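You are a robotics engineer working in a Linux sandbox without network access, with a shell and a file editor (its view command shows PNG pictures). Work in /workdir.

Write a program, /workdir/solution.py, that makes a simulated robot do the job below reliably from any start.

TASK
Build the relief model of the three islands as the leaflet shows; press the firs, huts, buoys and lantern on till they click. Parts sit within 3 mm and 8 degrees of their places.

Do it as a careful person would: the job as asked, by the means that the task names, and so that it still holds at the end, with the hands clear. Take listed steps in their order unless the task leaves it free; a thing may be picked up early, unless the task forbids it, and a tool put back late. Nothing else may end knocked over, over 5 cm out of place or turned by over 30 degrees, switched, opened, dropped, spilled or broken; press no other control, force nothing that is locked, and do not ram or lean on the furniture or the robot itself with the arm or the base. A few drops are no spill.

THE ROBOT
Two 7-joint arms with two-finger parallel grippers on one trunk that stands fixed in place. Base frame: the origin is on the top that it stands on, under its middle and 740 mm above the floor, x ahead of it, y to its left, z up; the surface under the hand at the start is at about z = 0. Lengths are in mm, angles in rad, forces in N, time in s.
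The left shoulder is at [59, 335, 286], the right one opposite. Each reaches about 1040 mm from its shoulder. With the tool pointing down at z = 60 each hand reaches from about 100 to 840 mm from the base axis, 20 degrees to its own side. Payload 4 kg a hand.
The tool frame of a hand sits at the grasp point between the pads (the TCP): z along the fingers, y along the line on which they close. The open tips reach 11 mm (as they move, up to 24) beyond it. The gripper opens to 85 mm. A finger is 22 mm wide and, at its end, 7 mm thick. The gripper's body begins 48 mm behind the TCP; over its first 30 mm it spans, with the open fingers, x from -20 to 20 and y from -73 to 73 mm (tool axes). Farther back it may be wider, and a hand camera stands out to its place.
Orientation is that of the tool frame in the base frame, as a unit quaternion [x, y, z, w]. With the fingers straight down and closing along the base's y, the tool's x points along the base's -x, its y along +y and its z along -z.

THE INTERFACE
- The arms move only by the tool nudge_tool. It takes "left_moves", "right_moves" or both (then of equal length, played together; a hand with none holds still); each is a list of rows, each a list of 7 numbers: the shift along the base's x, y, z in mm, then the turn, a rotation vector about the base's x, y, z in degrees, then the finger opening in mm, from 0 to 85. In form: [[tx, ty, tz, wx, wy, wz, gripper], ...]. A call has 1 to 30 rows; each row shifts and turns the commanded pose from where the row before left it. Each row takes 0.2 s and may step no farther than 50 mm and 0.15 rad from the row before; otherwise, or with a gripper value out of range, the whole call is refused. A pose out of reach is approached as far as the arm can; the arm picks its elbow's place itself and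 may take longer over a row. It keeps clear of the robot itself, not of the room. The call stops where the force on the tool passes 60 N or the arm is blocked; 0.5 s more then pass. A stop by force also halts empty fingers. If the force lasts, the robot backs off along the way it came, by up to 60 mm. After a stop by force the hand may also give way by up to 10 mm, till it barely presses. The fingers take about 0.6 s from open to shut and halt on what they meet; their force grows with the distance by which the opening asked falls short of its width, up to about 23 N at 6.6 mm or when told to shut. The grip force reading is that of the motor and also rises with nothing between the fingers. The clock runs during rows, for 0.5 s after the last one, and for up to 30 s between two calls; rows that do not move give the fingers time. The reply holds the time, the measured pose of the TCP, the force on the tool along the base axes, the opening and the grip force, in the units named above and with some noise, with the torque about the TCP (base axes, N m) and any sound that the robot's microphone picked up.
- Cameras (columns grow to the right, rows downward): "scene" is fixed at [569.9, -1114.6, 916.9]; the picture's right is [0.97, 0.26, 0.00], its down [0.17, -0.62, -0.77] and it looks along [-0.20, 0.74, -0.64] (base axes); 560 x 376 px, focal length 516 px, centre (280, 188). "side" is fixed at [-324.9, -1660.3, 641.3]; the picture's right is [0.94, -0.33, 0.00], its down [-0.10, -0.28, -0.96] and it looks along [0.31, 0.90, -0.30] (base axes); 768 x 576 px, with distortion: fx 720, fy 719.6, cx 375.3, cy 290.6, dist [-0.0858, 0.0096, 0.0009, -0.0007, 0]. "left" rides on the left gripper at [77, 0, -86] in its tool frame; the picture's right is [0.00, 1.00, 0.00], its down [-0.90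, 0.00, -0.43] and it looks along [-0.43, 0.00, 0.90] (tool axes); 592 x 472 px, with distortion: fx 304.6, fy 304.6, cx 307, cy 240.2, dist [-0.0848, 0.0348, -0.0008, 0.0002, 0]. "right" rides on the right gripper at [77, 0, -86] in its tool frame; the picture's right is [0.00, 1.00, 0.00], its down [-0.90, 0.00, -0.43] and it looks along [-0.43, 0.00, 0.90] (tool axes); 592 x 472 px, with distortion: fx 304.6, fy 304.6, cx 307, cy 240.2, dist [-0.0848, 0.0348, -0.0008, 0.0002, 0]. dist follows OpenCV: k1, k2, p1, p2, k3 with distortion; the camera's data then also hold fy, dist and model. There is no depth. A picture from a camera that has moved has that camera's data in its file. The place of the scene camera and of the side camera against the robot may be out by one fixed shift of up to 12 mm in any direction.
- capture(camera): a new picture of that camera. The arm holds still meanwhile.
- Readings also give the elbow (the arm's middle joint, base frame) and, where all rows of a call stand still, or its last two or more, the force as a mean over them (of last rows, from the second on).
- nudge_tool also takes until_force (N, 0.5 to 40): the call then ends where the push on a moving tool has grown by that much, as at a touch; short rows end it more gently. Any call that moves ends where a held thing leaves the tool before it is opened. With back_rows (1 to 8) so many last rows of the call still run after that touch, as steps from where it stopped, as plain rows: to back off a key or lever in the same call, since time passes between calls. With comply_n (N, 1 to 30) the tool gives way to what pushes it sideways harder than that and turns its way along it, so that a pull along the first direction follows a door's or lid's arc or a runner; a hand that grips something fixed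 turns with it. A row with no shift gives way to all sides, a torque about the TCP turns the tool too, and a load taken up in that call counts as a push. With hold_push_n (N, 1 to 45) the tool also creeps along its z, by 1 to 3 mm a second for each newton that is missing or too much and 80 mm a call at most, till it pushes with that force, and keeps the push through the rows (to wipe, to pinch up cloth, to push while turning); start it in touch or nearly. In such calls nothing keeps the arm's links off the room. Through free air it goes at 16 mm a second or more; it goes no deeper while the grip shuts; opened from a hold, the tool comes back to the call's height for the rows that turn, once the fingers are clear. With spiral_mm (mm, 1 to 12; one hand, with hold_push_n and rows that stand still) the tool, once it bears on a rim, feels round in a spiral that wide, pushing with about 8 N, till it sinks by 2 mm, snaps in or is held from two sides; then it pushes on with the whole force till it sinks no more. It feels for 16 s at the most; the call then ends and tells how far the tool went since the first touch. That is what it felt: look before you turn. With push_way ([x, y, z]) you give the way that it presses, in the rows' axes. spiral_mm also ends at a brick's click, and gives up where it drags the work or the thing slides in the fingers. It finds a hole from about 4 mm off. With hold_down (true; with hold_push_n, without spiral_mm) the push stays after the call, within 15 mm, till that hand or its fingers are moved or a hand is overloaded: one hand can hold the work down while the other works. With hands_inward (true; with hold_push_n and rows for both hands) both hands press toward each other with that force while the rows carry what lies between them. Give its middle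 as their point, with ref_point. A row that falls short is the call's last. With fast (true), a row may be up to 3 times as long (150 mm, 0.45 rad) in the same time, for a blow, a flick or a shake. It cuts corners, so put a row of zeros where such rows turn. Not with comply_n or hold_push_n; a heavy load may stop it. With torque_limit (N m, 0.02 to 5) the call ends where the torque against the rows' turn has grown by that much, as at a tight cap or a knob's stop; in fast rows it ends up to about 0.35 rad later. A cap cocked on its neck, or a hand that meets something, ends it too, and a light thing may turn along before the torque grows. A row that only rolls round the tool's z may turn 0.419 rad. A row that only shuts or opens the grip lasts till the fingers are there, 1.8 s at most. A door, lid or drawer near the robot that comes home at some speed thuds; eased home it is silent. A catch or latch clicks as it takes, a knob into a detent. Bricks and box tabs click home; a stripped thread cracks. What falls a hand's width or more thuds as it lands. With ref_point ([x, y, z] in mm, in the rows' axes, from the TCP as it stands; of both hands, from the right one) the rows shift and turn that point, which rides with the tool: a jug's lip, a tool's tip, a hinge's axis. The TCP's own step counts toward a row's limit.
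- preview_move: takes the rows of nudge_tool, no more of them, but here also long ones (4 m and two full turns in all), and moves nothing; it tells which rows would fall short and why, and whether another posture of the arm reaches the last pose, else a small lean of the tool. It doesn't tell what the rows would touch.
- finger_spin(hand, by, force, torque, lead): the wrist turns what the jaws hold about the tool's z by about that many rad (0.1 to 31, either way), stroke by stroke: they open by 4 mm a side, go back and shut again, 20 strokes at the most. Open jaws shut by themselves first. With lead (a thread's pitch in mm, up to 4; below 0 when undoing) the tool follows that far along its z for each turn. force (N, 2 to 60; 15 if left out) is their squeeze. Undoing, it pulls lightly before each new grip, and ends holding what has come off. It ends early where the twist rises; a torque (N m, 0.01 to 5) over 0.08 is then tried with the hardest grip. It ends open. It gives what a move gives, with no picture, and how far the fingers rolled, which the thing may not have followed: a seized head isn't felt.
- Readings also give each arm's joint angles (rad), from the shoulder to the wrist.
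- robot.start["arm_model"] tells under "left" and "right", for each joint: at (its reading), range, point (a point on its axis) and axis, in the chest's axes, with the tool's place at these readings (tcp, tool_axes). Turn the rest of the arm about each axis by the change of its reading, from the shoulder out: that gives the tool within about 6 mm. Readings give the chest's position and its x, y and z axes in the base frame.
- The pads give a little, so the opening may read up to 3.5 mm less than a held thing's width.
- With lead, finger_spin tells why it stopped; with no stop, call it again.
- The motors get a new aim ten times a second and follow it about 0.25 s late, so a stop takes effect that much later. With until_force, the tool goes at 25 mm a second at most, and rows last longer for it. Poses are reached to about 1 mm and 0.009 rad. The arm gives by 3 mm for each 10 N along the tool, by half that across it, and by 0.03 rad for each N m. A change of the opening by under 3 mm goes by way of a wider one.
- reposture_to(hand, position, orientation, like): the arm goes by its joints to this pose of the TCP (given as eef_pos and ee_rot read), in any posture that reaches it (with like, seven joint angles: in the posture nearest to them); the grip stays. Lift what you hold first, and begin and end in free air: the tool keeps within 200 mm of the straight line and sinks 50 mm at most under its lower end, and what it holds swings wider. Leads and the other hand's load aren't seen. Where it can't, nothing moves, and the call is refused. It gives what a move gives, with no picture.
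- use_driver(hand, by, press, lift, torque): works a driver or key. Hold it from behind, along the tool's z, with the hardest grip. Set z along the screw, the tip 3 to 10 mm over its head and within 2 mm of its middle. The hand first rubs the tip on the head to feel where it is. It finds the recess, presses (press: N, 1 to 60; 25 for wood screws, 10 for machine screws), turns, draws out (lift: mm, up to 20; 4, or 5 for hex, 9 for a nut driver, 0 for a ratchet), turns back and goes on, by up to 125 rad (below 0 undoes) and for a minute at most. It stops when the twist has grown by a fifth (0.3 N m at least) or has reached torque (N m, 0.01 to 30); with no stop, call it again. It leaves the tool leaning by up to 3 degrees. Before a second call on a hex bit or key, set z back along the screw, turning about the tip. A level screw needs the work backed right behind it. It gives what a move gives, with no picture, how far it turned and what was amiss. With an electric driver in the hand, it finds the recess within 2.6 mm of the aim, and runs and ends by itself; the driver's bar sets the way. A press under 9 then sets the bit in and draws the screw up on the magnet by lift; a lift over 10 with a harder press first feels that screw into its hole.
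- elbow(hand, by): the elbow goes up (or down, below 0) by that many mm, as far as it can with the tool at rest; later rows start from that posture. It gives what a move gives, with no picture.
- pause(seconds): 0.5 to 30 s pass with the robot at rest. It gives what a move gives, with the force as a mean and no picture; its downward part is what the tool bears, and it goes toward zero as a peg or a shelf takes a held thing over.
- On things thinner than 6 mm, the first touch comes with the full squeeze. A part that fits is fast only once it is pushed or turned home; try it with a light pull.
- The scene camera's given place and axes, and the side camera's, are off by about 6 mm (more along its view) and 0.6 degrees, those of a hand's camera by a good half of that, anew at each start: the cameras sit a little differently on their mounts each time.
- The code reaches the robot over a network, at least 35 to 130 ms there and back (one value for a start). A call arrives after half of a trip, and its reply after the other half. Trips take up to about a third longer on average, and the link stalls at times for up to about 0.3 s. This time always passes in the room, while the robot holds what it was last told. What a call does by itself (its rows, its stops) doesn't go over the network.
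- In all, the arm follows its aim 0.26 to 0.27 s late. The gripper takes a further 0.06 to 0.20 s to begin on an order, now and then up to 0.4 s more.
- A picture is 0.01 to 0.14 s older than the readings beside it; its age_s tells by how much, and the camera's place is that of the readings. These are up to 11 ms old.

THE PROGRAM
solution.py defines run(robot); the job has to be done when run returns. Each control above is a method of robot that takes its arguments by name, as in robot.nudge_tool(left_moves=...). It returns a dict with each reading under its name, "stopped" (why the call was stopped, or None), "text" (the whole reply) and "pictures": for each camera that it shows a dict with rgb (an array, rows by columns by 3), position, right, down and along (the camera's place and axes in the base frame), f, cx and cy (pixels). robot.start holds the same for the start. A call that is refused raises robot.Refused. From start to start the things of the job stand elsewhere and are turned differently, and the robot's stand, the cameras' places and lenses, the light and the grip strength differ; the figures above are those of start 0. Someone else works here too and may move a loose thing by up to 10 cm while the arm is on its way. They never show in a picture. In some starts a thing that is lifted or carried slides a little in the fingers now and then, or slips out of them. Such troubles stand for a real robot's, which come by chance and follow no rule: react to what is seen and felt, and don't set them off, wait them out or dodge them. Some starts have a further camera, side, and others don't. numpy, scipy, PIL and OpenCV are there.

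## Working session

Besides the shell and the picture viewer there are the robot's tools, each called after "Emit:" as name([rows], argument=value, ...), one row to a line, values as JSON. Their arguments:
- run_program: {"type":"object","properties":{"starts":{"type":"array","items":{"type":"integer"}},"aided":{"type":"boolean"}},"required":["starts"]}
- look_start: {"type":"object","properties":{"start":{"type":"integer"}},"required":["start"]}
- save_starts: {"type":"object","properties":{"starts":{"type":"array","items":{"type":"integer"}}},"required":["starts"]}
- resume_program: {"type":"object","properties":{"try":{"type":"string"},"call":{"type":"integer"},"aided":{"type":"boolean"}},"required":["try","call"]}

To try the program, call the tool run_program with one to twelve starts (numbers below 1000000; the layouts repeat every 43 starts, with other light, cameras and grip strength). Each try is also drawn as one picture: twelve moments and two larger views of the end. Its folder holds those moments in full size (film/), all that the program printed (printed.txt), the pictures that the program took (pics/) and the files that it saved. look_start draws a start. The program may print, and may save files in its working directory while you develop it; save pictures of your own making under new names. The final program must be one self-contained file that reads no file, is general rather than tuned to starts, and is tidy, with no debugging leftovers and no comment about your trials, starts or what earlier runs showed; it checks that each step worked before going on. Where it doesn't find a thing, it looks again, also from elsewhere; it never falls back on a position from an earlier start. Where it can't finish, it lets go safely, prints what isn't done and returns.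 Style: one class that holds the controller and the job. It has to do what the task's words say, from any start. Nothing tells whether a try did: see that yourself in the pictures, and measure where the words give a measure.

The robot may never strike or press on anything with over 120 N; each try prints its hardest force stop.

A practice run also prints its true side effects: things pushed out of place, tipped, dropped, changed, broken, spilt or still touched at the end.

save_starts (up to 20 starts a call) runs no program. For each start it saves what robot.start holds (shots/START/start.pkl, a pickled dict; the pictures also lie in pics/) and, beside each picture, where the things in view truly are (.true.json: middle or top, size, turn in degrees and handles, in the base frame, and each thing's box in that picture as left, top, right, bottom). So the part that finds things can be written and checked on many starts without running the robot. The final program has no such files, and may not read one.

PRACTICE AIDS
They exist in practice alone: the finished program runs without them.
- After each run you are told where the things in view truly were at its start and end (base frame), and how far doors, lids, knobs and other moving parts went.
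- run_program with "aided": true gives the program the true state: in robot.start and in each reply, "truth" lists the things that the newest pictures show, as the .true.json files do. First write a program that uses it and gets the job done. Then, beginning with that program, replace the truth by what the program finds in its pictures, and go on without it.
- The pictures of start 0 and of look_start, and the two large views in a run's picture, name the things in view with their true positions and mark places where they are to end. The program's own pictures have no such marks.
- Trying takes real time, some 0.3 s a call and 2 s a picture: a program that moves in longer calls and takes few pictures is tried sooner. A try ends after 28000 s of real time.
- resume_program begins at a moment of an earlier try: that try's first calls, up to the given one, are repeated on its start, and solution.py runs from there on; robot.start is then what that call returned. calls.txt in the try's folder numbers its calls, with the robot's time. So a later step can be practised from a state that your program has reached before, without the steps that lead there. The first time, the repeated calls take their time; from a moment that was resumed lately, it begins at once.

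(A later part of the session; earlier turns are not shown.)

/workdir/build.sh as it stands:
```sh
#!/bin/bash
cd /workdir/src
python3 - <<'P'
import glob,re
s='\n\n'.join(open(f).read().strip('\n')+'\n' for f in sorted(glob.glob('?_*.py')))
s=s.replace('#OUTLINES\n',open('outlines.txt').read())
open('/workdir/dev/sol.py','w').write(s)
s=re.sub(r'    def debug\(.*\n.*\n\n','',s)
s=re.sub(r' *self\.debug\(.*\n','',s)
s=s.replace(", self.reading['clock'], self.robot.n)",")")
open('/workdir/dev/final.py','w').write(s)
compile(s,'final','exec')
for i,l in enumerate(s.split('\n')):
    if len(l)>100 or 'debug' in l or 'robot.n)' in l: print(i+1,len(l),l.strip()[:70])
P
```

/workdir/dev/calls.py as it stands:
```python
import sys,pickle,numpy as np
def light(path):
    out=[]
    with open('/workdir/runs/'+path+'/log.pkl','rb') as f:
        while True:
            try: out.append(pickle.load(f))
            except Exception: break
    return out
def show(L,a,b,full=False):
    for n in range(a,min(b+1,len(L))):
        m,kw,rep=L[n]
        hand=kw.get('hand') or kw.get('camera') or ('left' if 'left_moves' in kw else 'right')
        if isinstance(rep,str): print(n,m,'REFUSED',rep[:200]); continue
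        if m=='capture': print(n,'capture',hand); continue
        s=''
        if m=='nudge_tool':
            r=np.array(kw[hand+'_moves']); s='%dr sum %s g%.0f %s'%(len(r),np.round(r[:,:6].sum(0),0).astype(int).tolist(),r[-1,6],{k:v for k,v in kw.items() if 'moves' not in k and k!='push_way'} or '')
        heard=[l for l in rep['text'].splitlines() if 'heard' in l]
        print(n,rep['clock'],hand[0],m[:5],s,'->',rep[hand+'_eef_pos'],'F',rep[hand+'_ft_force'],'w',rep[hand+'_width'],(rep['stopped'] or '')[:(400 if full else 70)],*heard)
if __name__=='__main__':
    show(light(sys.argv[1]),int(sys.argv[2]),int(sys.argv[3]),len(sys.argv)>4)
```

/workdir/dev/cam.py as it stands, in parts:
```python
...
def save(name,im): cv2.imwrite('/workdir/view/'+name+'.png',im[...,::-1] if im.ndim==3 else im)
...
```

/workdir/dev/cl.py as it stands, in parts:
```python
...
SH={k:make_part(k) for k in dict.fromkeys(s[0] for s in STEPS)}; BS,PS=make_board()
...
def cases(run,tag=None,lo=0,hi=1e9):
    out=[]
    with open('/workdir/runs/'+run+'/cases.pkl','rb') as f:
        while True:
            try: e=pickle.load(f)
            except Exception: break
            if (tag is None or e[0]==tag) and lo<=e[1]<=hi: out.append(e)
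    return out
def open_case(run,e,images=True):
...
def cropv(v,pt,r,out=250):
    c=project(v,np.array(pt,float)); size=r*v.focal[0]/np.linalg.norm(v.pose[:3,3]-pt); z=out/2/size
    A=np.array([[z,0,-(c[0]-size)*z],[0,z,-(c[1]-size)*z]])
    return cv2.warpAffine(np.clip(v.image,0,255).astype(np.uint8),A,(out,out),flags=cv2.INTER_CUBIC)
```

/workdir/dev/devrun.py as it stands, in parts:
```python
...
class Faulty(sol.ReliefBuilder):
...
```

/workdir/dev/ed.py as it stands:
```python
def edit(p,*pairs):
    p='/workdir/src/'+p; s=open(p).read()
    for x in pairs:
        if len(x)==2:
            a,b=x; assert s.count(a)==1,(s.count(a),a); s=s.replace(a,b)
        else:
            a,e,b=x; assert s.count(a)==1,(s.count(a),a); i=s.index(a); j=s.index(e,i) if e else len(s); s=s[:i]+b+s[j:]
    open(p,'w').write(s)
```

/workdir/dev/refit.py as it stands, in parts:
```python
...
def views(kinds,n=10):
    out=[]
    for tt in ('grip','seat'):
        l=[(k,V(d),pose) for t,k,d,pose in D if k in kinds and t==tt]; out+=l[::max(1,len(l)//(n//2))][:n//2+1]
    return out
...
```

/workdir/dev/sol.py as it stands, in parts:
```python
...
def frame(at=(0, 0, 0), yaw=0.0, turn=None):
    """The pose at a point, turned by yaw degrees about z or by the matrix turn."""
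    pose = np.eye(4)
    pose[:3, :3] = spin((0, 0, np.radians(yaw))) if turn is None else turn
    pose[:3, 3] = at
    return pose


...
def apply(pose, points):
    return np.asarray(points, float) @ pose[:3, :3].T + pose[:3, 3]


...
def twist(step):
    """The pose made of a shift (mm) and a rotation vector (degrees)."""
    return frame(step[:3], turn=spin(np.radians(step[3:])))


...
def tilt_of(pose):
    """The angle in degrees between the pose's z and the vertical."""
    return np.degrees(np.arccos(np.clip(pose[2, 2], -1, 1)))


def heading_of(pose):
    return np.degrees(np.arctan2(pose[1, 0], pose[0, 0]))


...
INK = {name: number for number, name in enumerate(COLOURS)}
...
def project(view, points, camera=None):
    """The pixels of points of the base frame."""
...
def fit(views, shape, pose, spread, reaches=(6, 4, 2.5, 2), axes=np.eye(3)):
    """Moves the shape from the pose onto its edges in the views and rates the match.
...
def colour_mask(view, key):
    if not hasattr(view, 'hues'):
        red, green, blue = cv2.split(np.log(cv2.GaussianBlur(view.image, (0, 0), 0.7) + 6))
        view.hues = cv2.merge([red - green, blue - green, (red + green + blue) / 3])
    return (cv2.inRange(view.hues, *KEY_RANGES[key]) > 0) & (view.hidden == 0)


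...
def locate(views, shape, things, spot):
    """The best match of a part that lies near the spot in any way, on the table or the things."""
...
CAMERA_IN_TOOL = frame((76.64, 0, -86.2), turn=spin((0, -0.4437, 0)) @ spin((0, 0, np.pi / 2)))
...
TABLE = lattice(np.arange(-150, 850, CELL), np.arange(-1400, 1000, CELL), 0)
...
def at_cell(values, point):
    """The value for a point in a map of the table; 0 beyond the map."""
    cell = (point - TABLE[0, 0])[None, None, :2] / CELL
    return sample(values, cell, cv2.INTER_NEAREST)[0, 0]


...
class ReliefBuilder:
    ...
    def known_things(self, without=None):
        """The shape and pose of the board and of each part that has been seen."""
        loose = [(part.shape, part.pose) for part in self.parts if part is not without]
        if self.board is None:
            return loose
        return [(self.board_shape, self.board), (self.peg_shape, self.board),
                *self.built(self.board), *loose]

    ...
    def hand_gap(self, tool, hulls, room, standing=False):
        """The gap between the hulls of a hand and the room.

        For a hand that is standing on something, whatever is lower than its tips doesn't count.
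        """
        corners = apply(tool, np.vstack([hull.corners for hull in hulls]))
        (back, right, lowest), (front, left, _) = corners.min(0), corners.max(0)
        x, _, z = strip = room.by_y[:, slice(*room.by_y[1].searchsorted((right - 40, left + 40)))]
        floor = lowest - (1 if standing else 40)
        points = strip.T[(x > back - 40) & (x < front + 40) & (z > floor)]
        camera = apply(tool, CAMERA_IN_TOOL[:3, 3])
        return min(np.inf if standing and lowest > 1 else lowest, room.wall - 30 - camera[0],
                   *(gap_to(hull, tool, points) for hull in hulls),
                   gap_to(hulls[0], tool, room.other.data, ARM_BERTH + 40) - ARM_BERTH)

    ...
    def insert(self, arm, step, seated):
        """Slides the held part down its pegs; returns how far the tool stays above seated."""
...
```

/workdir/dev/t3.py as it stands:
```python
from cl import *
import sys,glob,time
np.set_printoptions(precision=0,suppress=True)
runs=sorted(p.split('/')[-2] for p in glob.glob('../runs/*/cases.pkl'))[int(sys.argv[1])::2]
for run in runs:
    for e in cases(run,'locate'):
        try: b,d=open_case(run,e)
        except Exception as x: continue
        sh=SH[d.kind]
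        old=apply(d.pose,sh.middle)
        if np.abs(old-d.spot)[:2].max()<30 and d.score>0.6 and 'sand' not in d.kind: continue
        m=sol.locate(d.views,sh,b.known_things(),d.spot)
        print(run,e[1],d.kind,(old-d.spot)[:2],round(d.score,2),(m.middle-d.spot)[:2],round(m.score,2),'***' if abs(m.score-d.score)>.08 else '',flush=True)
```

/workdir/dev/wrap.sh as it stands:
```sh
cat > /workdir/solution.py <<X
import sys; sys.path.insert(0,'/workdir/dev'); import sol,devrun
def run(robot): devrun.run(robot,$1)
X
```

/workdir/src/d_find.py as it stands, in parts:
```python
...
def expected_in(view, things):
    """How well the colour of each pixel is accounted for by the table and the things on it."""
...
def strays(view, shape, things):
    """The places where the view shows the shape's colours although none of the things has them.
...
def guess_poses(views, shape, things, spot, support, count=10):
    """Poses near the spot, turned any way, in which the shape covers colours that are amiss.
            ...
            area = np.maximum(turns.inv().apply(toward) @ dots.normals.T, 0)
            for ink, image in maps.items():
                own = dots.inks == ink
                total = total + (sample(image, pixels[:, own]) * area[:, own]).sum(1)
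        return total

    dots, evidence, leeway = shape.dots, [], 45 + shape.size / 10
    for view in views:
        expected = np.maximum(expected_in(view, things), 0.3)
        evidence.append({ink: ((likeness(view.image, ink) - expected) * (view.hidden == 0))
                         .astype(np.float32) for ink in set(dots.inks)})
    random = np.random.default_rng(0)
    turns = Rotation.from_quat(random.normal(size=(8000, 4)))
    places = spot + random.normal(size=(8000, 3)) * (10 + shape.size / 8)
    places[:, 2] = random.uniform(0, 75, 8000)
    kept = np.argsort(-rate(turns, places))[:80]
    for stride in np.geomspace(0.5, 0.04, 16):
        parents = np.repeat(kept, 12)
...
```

View /workdir/view/a.png

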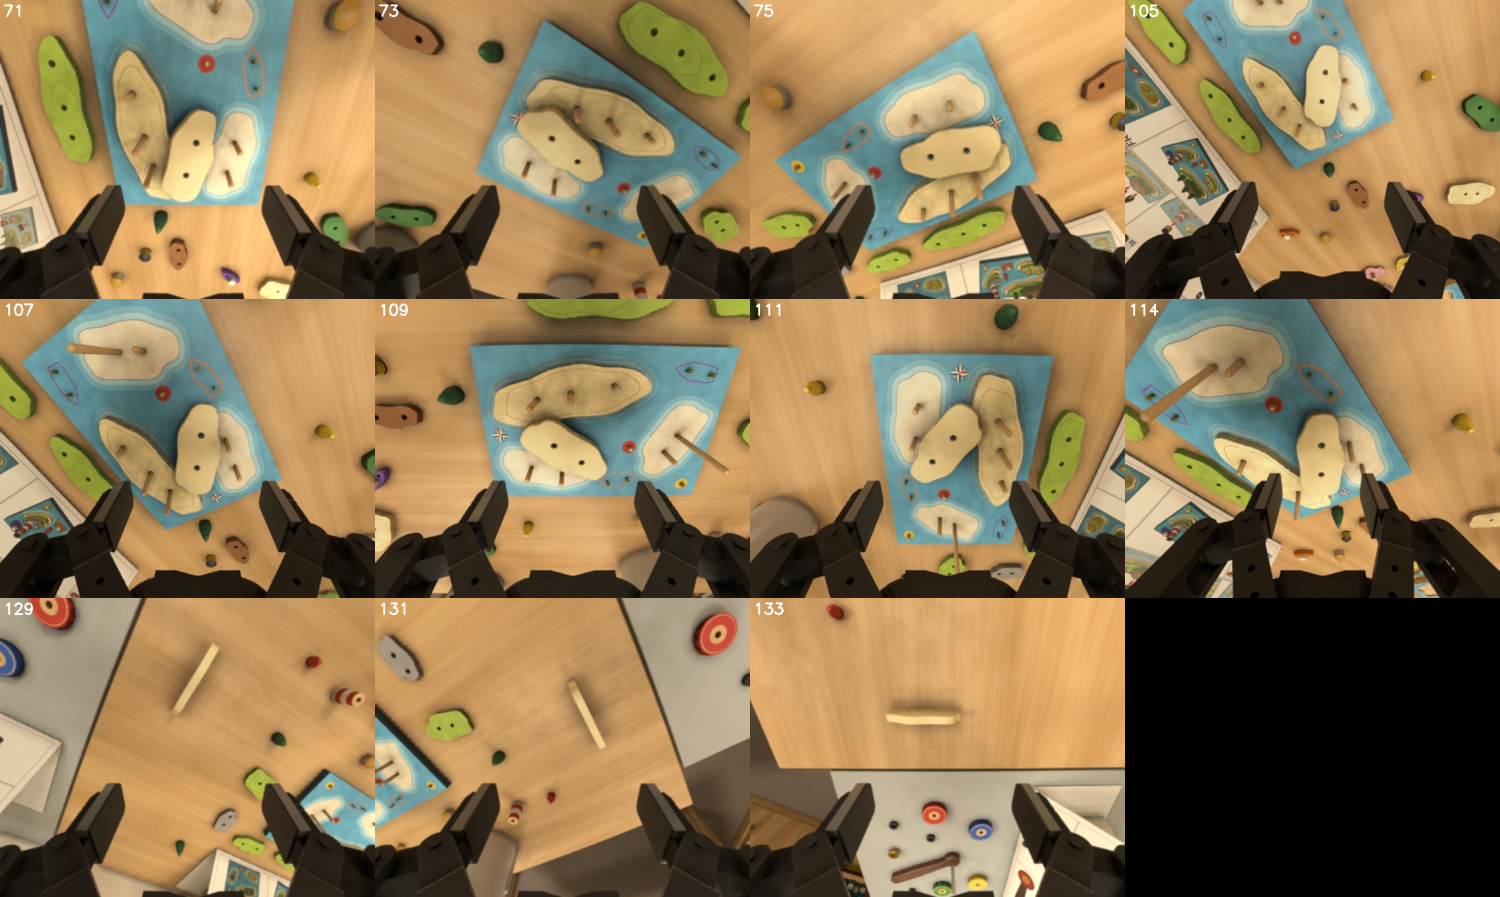

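```bash
cd /workdir/dev; sed -n '/^def make_part/,/^def make_board/p' ../src/b_kit.py; sed -n '/^def detect/,/^def strays/p' ../src/d_find.py; cat > t4.py <<'P'
from cl import *
run='027_start218'
np.set_printoptions(precision=2,suppress=True)
for e in cases(run,'stock',129,135):
    b,d=open_case(run,e)
    v=d.views[0]
    ot=ndimage.uniform_filter(b.bare.astype(float), 15)
    print(e[1],[(s.round(),round(sh,2),round(at_cell(ot,s),2)) for s,sh in strays(v,SH['oval sand'],b.known_things())][:8])
    p=project(v,np.array([[237,-661,50.],[237,-661,25.],[260,-661,45]])).round().astype(int)
    print([v.image[y,x] for x,y in p])
P
python3 t4.py; python3 calls.py 027_start218 440 447 | cut -c1-300;  python3 calls.py 027_start218 636 643 | cut -c1-300; python3 pics.py 027_start218 441-448 636-644
```

```text
def make_part(kind):
    """The shape of a part, with its key colour, its outline and its skin."""
    if kind in PROFILES:
        profile = PROFILES[kind]
        rings = [ring(circle(radius), z) for radius, z, _ in profile]
        pieces = [loft(rings, [colour for _, _, colour in profile], foot='wood'),
                  holes([0], 3.5, 0, 'wood', downward=True)]
        if kind == 'tower':
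            pieces.append(holes([0], 3.7, profile[-1][1], 'wood'))
        key = {'tower': 'red', 'lantern': 'slate'}.get(kind, profile[-1][2])
        outline = circle(max(row[0] for row in profile))
        points = np.vstack(rings + [(low + high) / 2 for low, high in zip(rings, rings[1:])])
    elif kind in OUTLINES:
        site, key = kind.split()
        outline = np.array(OUTLINES[kind])
        xs = [x for x, _ in SITES[site][1] if x < outline[:, 0].max()]
        pieces = [prism(outline, 0, LAYER_HEIGHT, key, key),
                  holes(xs, 3.6, LAYER_HEIGHT, key) + holes(xs, 3.6, 0, key, downward=True)]
        points = skin(outline, 0, LAYER_HEIGHT)
    else:
        key, outline = kind.split()[0], np.array(HULL, float)
        cabin = rectangle(12.1, 10.7, -0.2)
        pieces = [prism(outline, 0, 12, key, key),
                  holes([-13, 13], 2.5, 12, key) + holes([-13, 13], 2.5, 0, key, downward=True),
                  prism(cabin, 12, 20, 'white', 'white')]
        points = np.vstack([skin(outline, 0, 12), skin(cabin, 12, 20)])
    shape = make_shape(pieces)
    shape.kind, shape.key, shape.turned = kind, key, kind in PROFILES
    shape.outline, shape.skin, shape.dots = outline, points, dots_on(shape)
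    shape.size = np.linalg.norm(shape.high - shape.low)
    return shape


def make_board():
def detect(view, shapes, explained):
    """All matches of the shapes, upright on the table, to patches that are not yet explained."""
    table = cv2.blur(colour_mask(view, 'table').astype(np.float32), (25, 25))
    for key in sorted({shape.key for shape in shapes}):
        for blob in blobs(view, key):
            spot = cast(view, blob.mean(0), LAYER_HEIGHT)
            pixels = blob[:, 1], blob[:, 0]
            if (np.linalg.norm(spot - view.pose[:3, 3]) < SIGHT and table[pixels].max() > 0.25
                    and (explained[pixels] > 0).mean() < 0.7):
                for shape in shapes:
                    if shape.key == key:
                        yield from match_blob(view, shape, blob)


def expected_in(view, things):
    """How well the colour of each pixel is accounted for by the table and the things on it."""
    canvas, expected = painted(view, things), np.zeros(view.hidden.shape, np.float32)
    canvas[canvas == 0] = INK['table'] + 1
    for ink in np.unique(canvas) - 1:
        near = cv2.dilate((canvas == ink + 1).view(np.uint8), np.ones((5, 5))) > 0
        expected[near] = np.maximum(expected[near], likeness(view.image[near], ink))
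    return expected


def strays(view, shape, things):
129 [(array([ 264., -851.,   18.]), np.float64(0.79), np.float64(0.0)), (array([ 304., -789.,   18.]), np.float64(1.59), np.float64(0.27)), (array([ 350., -887.,   18.]), np.float64(0.31), np.float64(0.0)), (array([ 561., -395.,   18.]), np.float64(1.74), np.float64(0.25)), (array([ 734., -625.,   18.]), np.float64(0.14), np.float64(0.67))]
[array([218.32, 185.41, 121.3 ], dtype=float32), array([218.32, 184.44, 121.3 ], dtype=float32), array([222.2 , 189.3 , 125.18], dtype=float32)]
131 [(array([ 290., -778.,   18.]), np.float64(0.5), np.float64(0.4)), (array([ 273., -860.,   18.]), np.float64(0.73), np.float64(0.0)), (array([ 166., -897.,   18.]), np.float64(0.08), np.float64(0.0)), (array([  27., -240.,   18.]), np.float64(0.08), np.float64(1.0)), (array([ -49., -355.,   18.]), np.float64(0.2), np.float64(0.59))]
[array([224.17, 192.81, 129.63], dtype=float32), array([225.13, 195.68, 132.49], dtype=float32), array([227.99, 199.49, 136.3 ], dtype=float32)]
133 [(array([ 295., -779.,   18.]), np.float64(0.46), np.float64(0.4)), (array([ 266., -846.,   18.]), np.float64(0.27), np.float64(0.0)), (array([ 366., -889.,   18.]), np.float64(0.06), np.float64(0.0)), (array([ 166., -895.,   18.]), np.float64(0.07), np.float64(0.0)), (array([ 434., -965.,   18.]), np.float64(0.17), np.float64(0.0)), (array([  287., -1050.,    18.]), np.float64(0.08), np.float64(0.0))]
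[array([220.16, 187.98, 125.38], dtype=float32), array([174.18, 137.68,  78.59], dtype=float32), array([225.46, 196.81, 132.45], dtype=float32)]
135 [(array([ 617., -796.,   18.]), np.float64(3.92), np.float64(0.2)), (array([ 379., -772.,   18.]), np.float64(0.59), np.float64(0.53)), (array([ 442., -864.,   18.]), np.float64(1.0), np.float64(0.0)), (array([ 268., -842.,   18.]), np.float64(0.21), np.float64(0.0)), (array([ 367., -887.,   18.]), np.float64(0.07), np.float64(0.0))]
[array([217.48, 185.08, 122.87], dtype=float32), array([158.54, 123.05,  68.04], dtype=float32), array([218.5 , 187.11, 124.9 ], dtype=float32)]
440 capture left
441 1385.6 l repos  -> [5.3, 93.6, 348.8] F [0.2, 0.0, 0.1] w 85.0 
442 1393.8 l repos  -> [304.2, -54.2, 360.4] F [-0.9, 0.0, -0.2] w 85.0 
443 1402.1 l repos  -> [693.7, 191.6, 269.2] F [-14.9, -7.0, 5.0] w 84.1 
444 1403.2 l repos  -> [695.2, 194.1, 261.2] F [-0.7, 0.4, 0.0] w 85.3 stopped (left hand): the force on the tool passed its limit at 60 N (t
445 1406.5 l repos  -> [670.0, 206.0, 119.4] F [0.3, -0.3, -0.1] w 85.3 
446 capture left
447 1414.2 l repos  -> [590.1, 214.0, 217.1] F [0.0, 0.2, -1.4] w 85.3 
636 2006.1 r repos  -> [684.8, -651.2, 194.2] F [-0.7, 0.3, 0.2] w 85.1 
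637 2008.4 r repos  -> [442.2, -523.5, 325.7] F [-0.4, -0.6, 0.4] w 85.1 
638 2013.7 r repos  -> [445.6, -534.4, 329.8] F [-0.5, 0.2, -0.1] w 85.1 
639 2016.3 r repos  -> [690.1, -665.3, 211.1] F [-35.0, 13.4, 9.0] w 82.5 
640 2017.4 r repos  -> [691.1, -666.9, 208.3] F [-1.2, 0.4, 1.0] w 84.6 stopped (right hand): the force on the tool passed its limit at 60 N (
641 2019.2 r repos  -> [539.9, -589.7, 294.4] F [-0.1, 0.8, 0.0] w 84.6 
642 2021.8 r repos  -> [545.6, -591.7, 211.3] F [-0.2, -0.9, -0.3] w 84.6 
643 2024.9 r repos  -> [658.3, -640.4, 116.8] F [-0.1, 0.5, -0.5] w 84.6 
```

View /workdir/view/a.png

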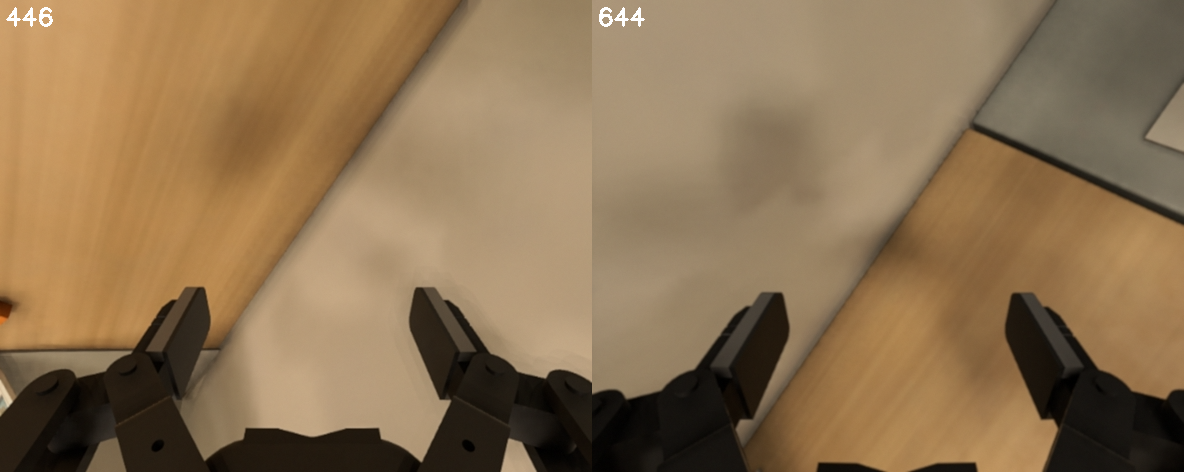

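```bash
cd /workdir/dev; cat > t5.py <<'P'
from cl import *
import glob
runs=sorted(p.split('/')[-2] for p in glob.glob('../runs/02[67]*/cases.pkl'))
ims=[]
for run in runs:
    C=cases(run,'choose'); out=[]
    for e in (C[0],C[len(C)//2],C[-1]):
        b,d=open_case(run,e,False)
        n=b.bare.sum(0)
        out.append((int(TABLE[0,n>20,0].max(initial=640)),int(TABLE[0,n>.5*n[(TABLE[0,:,0]>600)].max(),0].max())))
    print(run,out, n[(TABLE[0,:,0]>=640)][::2])
    ims.append(b.bare.astype(np.uint8)*200+30)
cv2.imwrite('/workdir/view/a.png',cv2.resize(np.vstack([np.hstack(ims[:12]),np.hstack(ims[12:24])]),None,fx=.62,fy=.62,interpolation=cv2.INTER_AREA))
P
python3 t5.py
```

```text
026_start1009 [(745, 745), (745, 745), (745, 745)] [127 127 127 127 126 126 126 121 111 109 106   0   0   0   0   0   0   0   0   0   0]
026_start200 [(695, 695), (695, 695), (695, 695)] [146 145 146 146 146 148   8   0   0   0   0   0   0   0   0   0   0   0   0   0   0]
026_start201 [(745, 745), (745, 745), (745, 745)] [148 148 148 147 145 147 147 147 147 147 153  10   0   0   0   0   0   0   0   0   0]
026_start202 [(745, 745), (745, 745), (745, 745)] [146 145 144 144 144 144 143 142 140 131 126   7   0   0   0   0   0   0   0   0   0]
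026_start203 [(745, 745), (745, 745), (745, 745)] [132 133 131 130 127 126 124 123 124 122 116   0   0   0   0   0   0   0   0   0   0]
026_start204 [(745, 635), (745, 745), (745, 745)] [114 117 113 103  96  92  88  87  85  80  76   0   0   0   0   0   0   0   0   0   0]
026_start205 [(745, 745), (745, 745), (745, 745)] [147 139 137 137 137 133 131 129 127 143 141   0   0   0   0   0   0   0   0   0   0]
026_start206 [(745, 745), (745, 745), (745, 745)] [147 147 146 145 145 146 145 146 146 139 136   8   0   0   0   0   0   0   0   0   0]
026_start207 [(745, 745), (745, 740), (745, 745)] [148 148 148 148 148 148 147 143 140 137 133   0   0   0   0   0   0   0   0   0   0]
026_start208 [(745, 635), (745, 695), (745, 695)] [91 92 91 85 79 73 66 58 52 50 48  0  0  0  0  0  0  0  0  0  0]
026_start209 [(695, 695), (695, 695), (695, 695)] [117 114 110 107 102 107   0   0   0   0   0   0   0   0   0   0   0   0   0   0   0]
026_start210 [(745, 630), (745, 650), (745, 745)] [126 121 115 107 101  97  86  86  87  87  89   0   0   0   0   0   0   0   0   0   0]
027_start211 [(745, 745), (745, 745), (745, 745)] [133 130 129 125 128 131 125 124 122 129 124   0   0   0   0   0   0   0   0   0   0]
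027_start212 [(745, 745), (745, 745), (745, 745)] [146 146 134 123 119 106  97  94  93  88  80   0   0   0   0   0   0   0   0   0   0]
027_start213 [(695, 695), (695, 695), (695, 695)] [146 147 147 147 146 162   0   0   0   0   0   0   0   0   0   0   0   0   0   0   0]
027_start214 [(745, 635), (745, 670), (745, 745)] [95 93 94 93 87 85 82 82 81 77 73  0  0  0  0  0  0  0  0  0  0]
027_start215 [(745, 645), (745, 660), (745, 670)] [148 125  96  79  62  54  53  49  32  23  37   0   0   0   0   0   0   0   0   0   0]
027_start216 [(745, 745), (745, 745), (745, 745)] [129 129 129 129 128 129 125 124 106  95  94   0   0   0   0   0   0   0   0   0   0]
027_start217 [(745, 745), (745, 740), (745, 745)] [122 118 118 119 119 119 114 110 106  99  88   0   0   0   0   0   0   0   0   0   0]
027_start218 [(745, 745), (745, 745), (745, 745)] [148 147 147 148 148 148 147 147 147 156 162  12   0   0   0   0   0   0   0   0   0]
027_start219 [(745, 640), (745, 645), (745, 645)] [87 70 57 52 47 45 44 43 42 41 44  2  0  0  0  0  0  0  0  0  0]
027_start220 [(745, 745), (745, 740), (745, 735)] [141 137 130 127 123 114  97  94  86  79  68   0   0   0   0   0   0   0   0   0   0]
027_start221 [(745, 645), (745, 705), (745, 720)] [113 112 102  96  91  86  83  77  67  55  53   2   0   0   0   0   0   0   0   0   0]
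027_start222 [(745, 745), (745, 745), (745, 745)] [148 148 148 148 148 148 147 146 143 141 143   0   0   0   0   0   0   0   0   0   0]
```

View /workdir/view/a.png

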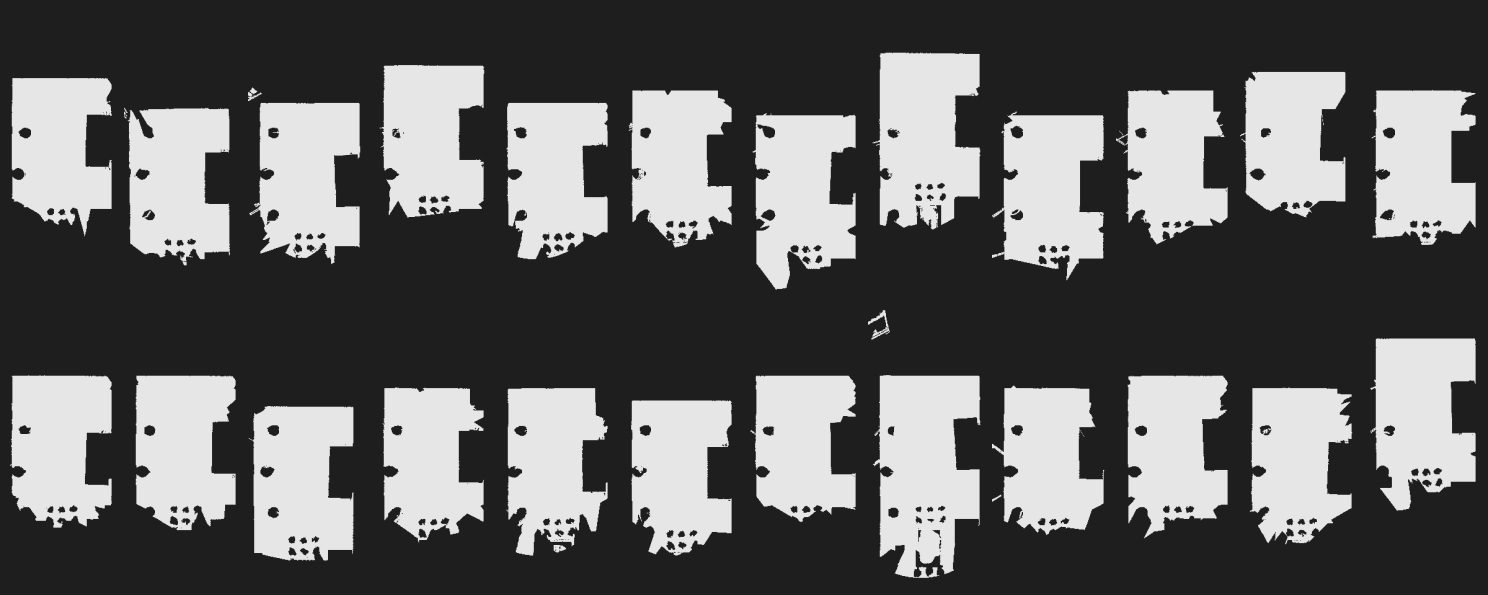

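```bash
cd /workdir/dev; cp sol.py sol_old.py; python3 - <<'P'
from ed import edit
edit('d_find.py',
("""    canvas[canvas == 0] = INK['table'] + 1
    for ink in np.unique(canvas) - 1:
        near = cv2.dilate((canvas == ink + 1).view(np.uint8), np.ones((5, 5))) > 0
""","""    canvas[canvas == 0] = INK['table'] + 1
    for ink in np.unique(canvas) - 1:
        near = cv2.dilate((canvas == ink + 1).view(np.uint8), np.ones((5, 5))) > 0
        if ink == INK['table']:
            near &= ~colour_mask(view, 'sand')
"""))
edit('g_builder.py',
("""        camera = apply(tool, CAMERA_IN_TOOL[:3, 3])
        return min(np.inf if standing and lowest > 1 else lowest, room.wall - 30 - camera[0],
""","""        return min(np.inf if standing and lowest > 1 else lowest, room.wall - 5 - front,
"""))
P
cd ..; ./build.sh; cd dev; python3 t4.py | cut -c1-400; cat > t6.py <<'P'
from cl import *
np.set_printoptions(precision=0,suppress=True)
run='027_start218'; ims=[]
for e in cases(run,'locate',588,907):
    b,d=open_case(run,e,False)
    if np.linalg.norm(d.spot[:2]-(237,-661))>50: continue
    b,d=open_case(run,e)
    m=sol.locate(d.views,SH[d.kind],b.known_things(),d.spot)
    print(e[1],m.middle,m.score,tilt_of(m.pose))
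    ims.append(np.hstack([cropv(v,(237,-661,25),90,300) for v in d.views]))
save('a',np.vstack(ims))
P
python3 t6.py
```

```text
129 [(array([ 264., -851.,   18.]), np.float64(0.79), np.float64(0.0)), (array([ 304., -789.,   18.]), np.float64(1.59), np.float64(0.27)), (array([ 229., -659.,   18.]), np.float64(0.47), np.float64(1.0)), (array([ 350., -887.,   18.]), np.float64(0.31), np.float64(0.0)), (array([ 560., -394.,   18.]), np.float64(1.79), np.float64(0.25)), (array([ 732., -625.,   18.]), np.float64(0.26), np.float6
[array([218.32, 185.41, 121.3 ], dtype=float32), array([218.32, 184.44, 121.3 ], dtype=float32), array([222.2 , 189.3 , 125.18], dtype=float32)]
131 [(array([ 290., -778.,   18.]), np.float64(0.5), np.float64(0.4)), (array([ 273., -860.,   18.]), np.float64(0.73), np.float64(0.0)), (array([ 166., -897.,   18.]), np.float64(0.08), np.float64(0.0)), (array([ 229., -660.,   18.]), np.float64(0.41), np.float64(1.0)), (array([  27., -240.,   18.]), np.float64(0.08), np.float64(1.0)), (array([ -49., -355.,   18.]), np.float64(0.2), np.float64(0.
[array([224.17, 192.81, 129.63], dtype=float32), array([225.13, 195.68, 132.49], dtype=float32), array([227.99, 199.49, 136.3 ], dtype=float32)]
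133 [(array([ 229., -670.,   18.]), np.float64(0.42), np.float64(1.0)), (array([ 295., -779.,   18.]), np.float64(0.46), np.float64(0.4)), (array([ 266., -846.,   18.]), np.float64(0.27), np.float64(0.0)), (array([ 366., -889.,   18.]), np.float64(0.06), np.float64(0.0)), (array([ 166., -895.,   18.]), np.float64(0.07), np.float64(0.0)), (array([ 434., -965.,   18.]), np.float64(0.17), np.float64(
[array([220.16, 187.98, 125.38], dtype=float32), array([174.18, 137.68,  78.59], dtype=float32), array([225.46, 196.81, 132.45], dtype=float32)]
135 [(array([ 226., -677.,   18.]), np.float64(0.37), np.float64(1.0)), (array([ 617., -796.,   18.]), np.float64(3.92), np.float64(0.2)), (array([ 379., -772.,   18.]), np.float64(0.59), np.float64(0.53)), (array([ 442., -864.,   18.]), np.float64(1.0), np.float64(0.0)), (array([ 268., -842.,   18.]), np.float64(0.21), np.float64(0.0)), (array([ 367., -887.,   18.]), np.float64(0.07), np.float64(
[array([217.48, 185.08, 122.87], dtype=float32), array([158.54, 123.05,  68.04], dtype=float32), array([218.5 , 187.11, 124.9 ], dtype=float32)]
658 [ 227. -667.   19.] 0.22567516340868238 36.9138400536732
664 [ 236. -659.   20.] 0.24461267069027814 129.7830549907555
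```

View /workdir/view/a.png

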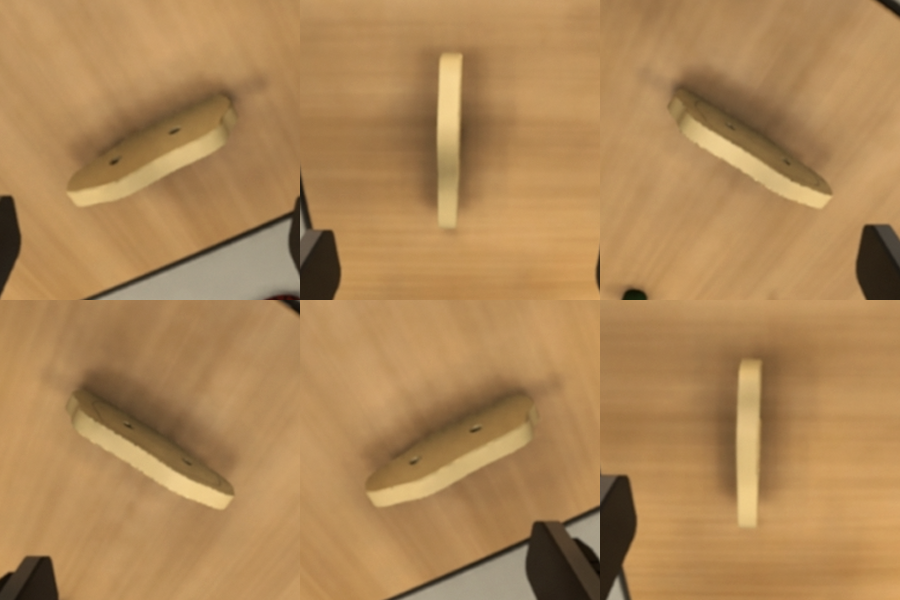

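```bash
cd /workdir/dev; python3 - <<'P'
from ed import edit
edit('d_find.py',
("""        expected = np.maximum(expected_in(view, things), 0.3)
""","""        expected = np.maximum(expected_in(view, things), 0.3) + 0.2 * colour_mask(view, 'table')
"""))
P
cd ..; ./build.sh; cd dev; python3 t6.py; cat > t7.py <<'P'
from cl import *
np.set_printoptions(precision=0,suppress=True)
run='027_start218'
for e in cases(run,'locate',658,664):
    b,d=open_case(run,e); sh=SH[d.kind]
    for p in sol.guess_poses(d.views,sh,b.known_things(),d.spot,0): print(apply(p,sh.middle),round(tilt_of(p)),round(heading_of(p)))
    for yaw in (178,-2):
      for r in (90,-90):
        p=frame((237,-661,25),yaw)@twist((0,0,0,r,0,0))@frame(-sh.middle)
        m=fit(d.views,sh,p,(5,5,5,15,15,15),(8,5,3,2)); print('true',yaw,r,m.score,m.middle,tilt_of(m.pose))
P
python3 t7.py
```

```text
658 [ 237. -662.   25.] 0.644248993780766 88.89329168023241
664 [ 237. -662.   25.] 0.729695632465977 89.22298829116787
[ 225. -662.   27.] 97 178
[ 237. -662.   26.] 87 177
[ 237. -661.   27.] 97 178
[ 239. -663.   27.] 94 -4
[ 227. -663.   27.] 92 179
[ 233. -663.   27.] 89 -3
[ 225. -663.   28.] 94 0
[ 225. -664.   28.] 77 179
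[ 239. -658.   29.] 82 178
[ 235. -657.   27.] 104 179
true 178 90 0.5342577099766439 [ 237. -662.   25.] 90.48840704503783
true 178 -90 0.6820254720295844 [ 237. -662.   25.] 89.70060960083931
true -2 90 0.5002671339824165 [ 237. -661.   25.] 89.15576577943015
true -2 -90 0.5312407473484113 [ 237. -662.   25.] 90.61565698324054
[ 236. -662.   26.] 84 178
[ 231. -663.   26.] 90 -1
[ 237. -662.   27.] 89 -4
[ 241. -663.   26.] 91 -1
[ 225. -662.   27.] 96 177
[ 224. -662.   27.] 86 178
[ 238. -663.   26.] 104 -3
[ 239. -657.   28.] 80 177
[ 227. -663.   26.] 91 -1
[ 227. -668.   27.] 68 -179
true 178 90 0.5557664251765903 [ 237. -662.   25.] 90.79522725463663
true 178 -90 0.7244998267889454 [ 237. -662.   25.] 89.2468766506738
true -2 90 0.549608223072764 [ 238. -662.   25.] 88.92560932327596
true -2 -90 0.5497871837769535 [ 237. -662.   25.] 90.74897708861614
```

```bash
cd /workdir/dev; sed -i "/np.abs(old-d.spot)/d" t3.py; export OMP_NUM_THREADS=1 OPENBLAS_NUM_THREADS=1
timeout 575 python3 t3.py 0 > o0.txt 2>&1 & timeout 575 python3 t3.py 1 > o1.txt 2>&1; wait; cat o0.txt o1.txt | wc -l; grep -h '\*\*\*' o0.txt o1.txt; tail -qn1 o0.txt o1.txt; cat o0.txt o1.txt | sed 's/\*\*\*//' | awk '{printf "%.1f\n", $NF}' | sort | uniq -c
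```

```text
156
026_start206 45 long sand [173.  19.] 0.19 [20. -6.] 0.85 ***
027_start212 339 hut [-46. -22.] 0.11 [ 34. -50.] 0.25 ***
027_start218 451 oval sand [ 28. -57.] 0.2 [48. 56.] 0.06 ***
027_start218 463 oval sand [-3. 61.] 0.1 [-28. -17.] 0.23 ***
027_start218 534 oval sand [-15.  -5.] 0.24 [-61. -47.] 0.11 ***
027_start218 658 oval sand [-19. -13.] 0.18 [-10. -12.] 0.64 ***
027_start218 664 oval sand [ 24. -18.] 0.2 [ 30. -15.] 0.73 ***
027_start218 768 oval sand [ 29. -36.] 0.2 [26.  0.] 0.11 ***
027_start218 826 oval sand [-15.   5.] 0.24 [-60. -41.] 0.13 ***
026_start201 163 oval sand [  27. -140.] 0.25 [ 18. -60.] 0.15 ***
027_start222 154 oval meadow [-1.  4.] 0.89 [-1.  4.] 0.89 
027_start221 502 orange boat [1. 3.] 0.64 [1. 3.] 0.64 
      2 0.0
     37 0.1
     32 0.2
      4 0.3
      1 0.4
      7 0.6
     20 0.7
     38 0.8
     15 0.9
```

```bash
cd /workdir; for s in 211:'oval meadow':'round meadow' 213:'long sand':'oval sand' 216:lantern:fir 218:'long sand':'oval sand' 222:'round meadow':'round rock'; do IFS=: read a b c <<< "$s"; echo == $a; awk "/STEP $b/,/STEP $c/" runs/027_start$a/trace.txt | grep -v -e '^    board' -e feel -e '  low' | cut -c1-120; done
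```

```text
== 211
    STEP oval meadow 369.60 149
    confirm 0.87 1.00 [-1.6 -0.2 -0. ] 0.78
    plan right seat 2.86 [ 0.1  0.6 24.7] 0.00 0.00 [ 471.2 -377.5    5.5] 0.95
    pick [-0.1 -0.1 -0.1] -39.54
Setback: the fingers did not close on the oval meadow. 395.9 163
    confirm 0.88 1.00 [-0.4  0.3 -0. ] 0.81
    plan right seat 0.91 [ 0.1  0.6 24.7] 0.00 0.00 [ 487.1 -468.9    5.5] 0.95
    pick [-0.  -0.1 -0.2] -0.34
    grip 0.85 [-2.2 -0.1  0. ] 0.88 [-2.5 -0.1  0.5] 0.53 0.00
    seen 0.78 1.00 [-0.1 -0.2  0.1]
    STEP round meadow 434.10 184
== 213
    STEP long sand 53.80 24
    confirm 0.95 1.00 [-2.   0.4 -0. ] 0.78
    plan left seat 2.00 [23.1  1.3 22.3] 0.00 0.00 [ 217.4 -202.9    5.5] 0.95
Setback: the fingers met something beside the long sand. 70.0 35
    confirm 0.94 1.00 [-0.7  0.4  0. ] 0.72
    plan left seat 5.95 [14.2  1.5 24.5] 15.00 15.00 [ 210.  -258.8    5.5] 0.95
    pick [ 0.1  0.5 -0.2] -0.39
    grip 0.83 [-0.5 -0.1 -0.2] 0.83 [-0.5 -0.1 -0.2] 0.55 0.00
    seen 0.91 1.00 [-0.2  0.3 -1.2]
    STEP oval sand 132.80 67
== 216
    STEP lantern 494.40 216
    confirm 0.92 1.00 [ 1.  -0.3  0. ] 0.83
    plan right seat 1.37 [ 0.   0.  26.3] 0.00 0.00 [283.2 314.7  10.5] 0.95
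    pick [-0.3  0.1 -0.5] 0.00
    INJECT [363.5 182.8  41.9]
Setback: the lantern left the fingers. 512.1 225
    confirm 0.94 1.00 [ 0.1 -0.2  0. ] 0.78
    plan right seat 1.40 [ 0.   0.  26.3] 0.00 0.00 [346.8 228.5  10.5] 0.95
    pick [-0.1  0.3  0.1] -20.60
Setback: the fingers did not close on the lantern. 534.0 238
    confirm 0.95 1.00 [-0.1 -0.3  0. ] 0.69
    plan right seat 1.35 [ 0.   0.  26.3] 0.00 0.00 [419.8 261.2  10.5] 0.95
    pick [ 0.3 -0.3 -0.2] -0.60
    grip 0.78 [-0.7 -0.2 -0.2] 0.79 [-1.  -0.2 -0. ] 0.36 0.00
    seen 0.89 1.00 [0.1 0.  1.4]
    STEP fir 572.30 259
== 218
    STEP long sand 76.10 23
    confirm 0.96 1.00 [ 0.4 -0.2 -0. ] 0.75
    plan right seat 1.49 [17.   1.4 22.3] 0.00 0.00 [ 326.4 -545.3    5.5] 0.95
    pick [ 0.3 -0.5  0.1] -12.39
Setback: the fingers did not close on the long sand. 97.0 33
    confirm 0.95 1.00 [ 0.4 -0.2 -0. ] 0.86
    plan right seat 0.90 [17.   1.4 22.3] 0.00 0.00 [ 250.4 -551.6    5.5] 0.95
    pick [-0.3  0.5  0.5] -0.59
    grip 0.80 [ 0.1  0.3 -0.1] 0.80 [ 0.1  0.3 -0.1] 0.28 0.00
    seen 0.90 1.00 [-0.   0.  -0.7]
    STEP oval sand 140.00 54
== 222
    STEP round meadow 446.60 191
    confirm 0.88 1.00 [ 1.1  0.3 -0. ] 0.77
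    plan right seat 4.46 [-17.    0.5  24.9] 7.00 7.00 [ 104.9 -728.2    5.5] 0.95
    pick [ 0.  -0.3  0.4] -0.11
    INJECT [ 128.8 -607.4   54.6]
Setback: the round meadow left the fingers. 469.3 202
    confirm 0.55 1.00 [ 0.8  0.3 -0. ] 0.65
    plan right seat 4.19 [-6.6  0.2 25.8] 15.00 15.00 [ 133.4 -609.5    5.5] 0.95
    pick [ 0.  -0.7 -0.2] 0.59
    grip 0.43 [-1.2 -0.4  0.3] 0.86 [-4.1 -0.2 -2.1] 9.25 0.00
    SLID
Setback: the round meadow cannot be put on with this grip. 498.7 217
    put down 2.09 [ 208.1 -769.9    7. ] 10.00 2.84
    confirm 0.90 1.00 [-2.9  1.7 -0. ] 0.50
    plan right seat 8.66 [-6.6  0.2 25.8] 15.00 15.00 [ 207.6 -768.     5.5] 0.95
    pick [ 0.6  0.5 -0.6] -0.01
    grip 0.84 [ 0.5 -0.2  0.1] 0.85 [ 0.5 -0.2  0.1] 0.64 0.00
    seen 0.86 1.00 [-0.2 -0.6  0. ]
    STEP round rock 558.90 242
```

```bash
cd /workdir; sed -n 1,50p dev/devrun.py | cut -c1-220; bash dev/wrap.sh "inject={'all':.15,'seed':11},resume=('027_start218',123)"
```

```text
import sys,time,pickle,builtins,os,traceback,json,io
import numpy as np
import sol
from rec import Rec,load
class P(pickle.Pickler):
    def persistent_id(s,o):
        if type(o) is sol.Record:
            if hasattr(o,'vertices'): return ('shape',getattr(o,'kind',None))
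            if hasattr(o,'image'): return ('view',{k:v for k,v in vars(o).items() if k not in('image','hidden','hues')})
class Faulty(sol.ReliefBuilder):
    rate=0; todo=None; cases=None
    def dump(s,tag,**k):
        if s.cases is None: return
        d={a:v for a,v in vars(s).items() if a not in('robot','setbacks','shapes','grasps','rng','board_shape','peg_shape','cases','unknown')}
        d['reading']={a:v for a,v in s.reading.items() if a not in('pictures','text')}; d['bare']=np.packbits(s.bare)
        f=io.BytesIO(); P(f).dump(dict(state=d,**k)); pickle.dump((tag,s.robot.n,f.getvalue()),s.cases); s.cases.flush()
    def look(s,arm,picture=None):
        v=super().look(arm,picture); v.n=0 if picture else s.robot.n; v.hand=arm.hand; v.width=s.width(arm); return v
    def num(s,step): return [i for i,x in enumerate(s.steps) if x is step][0]
    def check_grip(s,arm,view): s.dump('grip',views=[view],hand=arm.hand); return super().check_grip(arm,view)
    def confirm(s,part,view): s.dump('confirm',views=[view],part=part); return super().confirm(part,view)
    def height_seen(s,view,step): s.dump('seen',views=[view],step=s.num(step)); return super().height_seen(view,step)
    def take_stock(s,view,*a,**k): s.dump('stock',views=[view]); return super().take_stock(view,*a,**k)
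    def choose(s,step): s.dump('choose',step=s.num(step)); return super().choose(step)
    def put_down(s,arm,step): s.dump('down',hand=arm.hand,step=s.num(step)); return super().put_down(arm,step)
    def travel(s,arm,goal,joints):
        try: return super().travel(arm,goal,joints)
        except s.setbacks as e: s.dump('way',hand=arm.hand,goal=goal,joints=joints,why=str(e)); raise
    def put_on(s,arm,step):
        if not hasattr(step,'hit'):
            step.hit=1
            if s.rng.random()<s.rate: s.todo=s.rng.random()**.6
        try: super().put_on(arm,step)
        finally: s.todo=None
    def follow(s,arm,poses,**o):
        if s.todo is not None and arm.load and not o and len(poses)>4:
            k=int(s.todo*(len(poses)-2))+1; s.todo=None
            a=max(k-10,0)
            if a: super().follow(arm,poses[:a])
            way=[arm.aim,*poses[a:k+2]]
            rows=[np.r_[(b-c)[:3,3],np.degrees(sol.spin_vector(b[:3,:3]@c[:3,:3].T)),0 if i<len(way)-4 else min(arm.load.width+14,85)].tolist() for i,(c,b) in enumerate(zip(way,way[1:]))]
            ld,arm.load=arm.load,None
            s.take_reply(arm,s.robot.nudge_tool(**{arm.hand+'_moves':rows}),way[-1]); arm.load=ld
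            s.debug('INJECT',arm.aim[:3,3])
            super().follow(arm,[arm.aim]*2)
        return super().follow(arm,poses,**o)
def number(start):
    for k,v in json.load(open('/workdir/dev/starts.json')).items():
        if np.abs(np.array(v)-start['left_eef_pos']).max()<.6: return int(k)
def make(r,inject):
```

```bash
cd /workdir/dev; cat >> devrun.py <<'P'
def from_state(robot,run_,call,last=20):
    import cl
    def mk(r,inject):
        b0,d=cl.open_case(run_,cl.cases(run_,None,call)[0],False)
        b=Faulty.__new__(Faulty); vars(b).update(vars(b0)); del b.debug
        b.robot=r; b.reading=r.start; b.rate=0; b.rng=np.random.default_rng(0); b.setbacks=(RuntimeError,ValueError,r.Refused)
        b.get_ready=None; del b.get_ready; Faulty.get_ready=lambda s:None; b.steps=b.steps[:last]
        return b
    globals()['make']=mk; run(robot)
P
cat > ../solution.py <<X
import sys; sys.path.insert(0,'/workdir/dev'); import sol,devrun
def run(robot): devrun.from_state(robot,'027_start218',129,5)
X
```

```text
(no output)
```

Emit:
resume_program(try="027_start218", call=128)

```text
start 218: the program ran to its end; ended at 682 s after 113 calls; force stops 0; side effects: none; picture: runs/028_start218/film.png
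truly, at the start (base frame, mm): blue sea board middle [338.0, -226.0, 52.0], turned -90.0 degrees; long sand layer middle [326.0, -546.0, 6.0], turned 179.0 degrees; long meadow layer middle [480.0, -218.0, 6.0], turned -89.0 degrees; long forest layer middle [100.0, -12.0, 6.0], turned 115.0 degrees; long hilltop layer middle [358.0, 34.0, 6.0], turned 90.0 degrees; round sand layer middle [155.0, 150.0, 6.0], turned -29.0 degrees; round meadow layer middle [333.0, -451.0, 6.0], turned -107.0 degrees; round rock layer middle [443.0, -461.0, 6.0], turned 2.0 degrees; oval sand layer middle [484.0, -73.0, 6.0], turned -93.0 degrees; oval meadow layer middle [480.0, -368.0, 6.0], turned -89.0 degrees; lighthouse tower middle [134.0, -449.0, 22.0], turned -72.0 degrees; orange model boat middle [542.0, 55.0, 10.0], turned 154.0 degrees; purple model boat middle [265.0, 94.0, 10.0], turned -46.0 degrees; model fir middle [560.0, -508.0, 19.0], turned -174.0 degrees; model fir middle [382.0, -51.0, 19.0], turned -52.0 degrees; model fir middle [243.0, -489.0, 19.0], turned 86.0 degrees
truly, at the end (base frame, mm): blue sea board middle [338.0, -226.0, 52.0], turned -90.0 degrees; long sand layer middle [385.0, -188.0, 24.0], turned -80.0 degrees; long meadow layer middle [385.0, -188.0, 35.0], turned -80.0 degrees; long forest layer middle [100.0, -12.0, 6.0], turned 115.0 degrees; long hilltop layer middle [358.0, 34.0, 6.0], turned 90.0 degrees; round sand layer middle [326.0, -314.0, 24.0], turned -28.0 degrees; round meadow layer middle [333.0, -451.0, 6.0], turned -107.0 degrees; round rock layer middle [443.0, -461.0, 6.0], turned 2.0 degrees; oval sand layer middle [288.0, -157.0, 24.0], turned -98.0 degrees; oval meadow layer middle [289.0, -158.0, 35.0],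 turned -98.0 degrees; lighthouse tower middle [134.0, -449.0, 22.0], turned -72.0 degrees; orange model boat middle [542.0, 55.0, 10.0], turned 154.0 degrees; purple model boat middle [265.0, 94.0, 10.0], turned -46.0 degrees; model fir middle [560.0, -508.0, 19.0], turned -174.0 degrees; model fir middle [382.0, -51.0, 19.0], turned -52.0 degrees; model fir middle [243.0, -489.0, 19.0], turned 86.0 degrees
1 setbacks; The model is built. real 171 cpu 31
```

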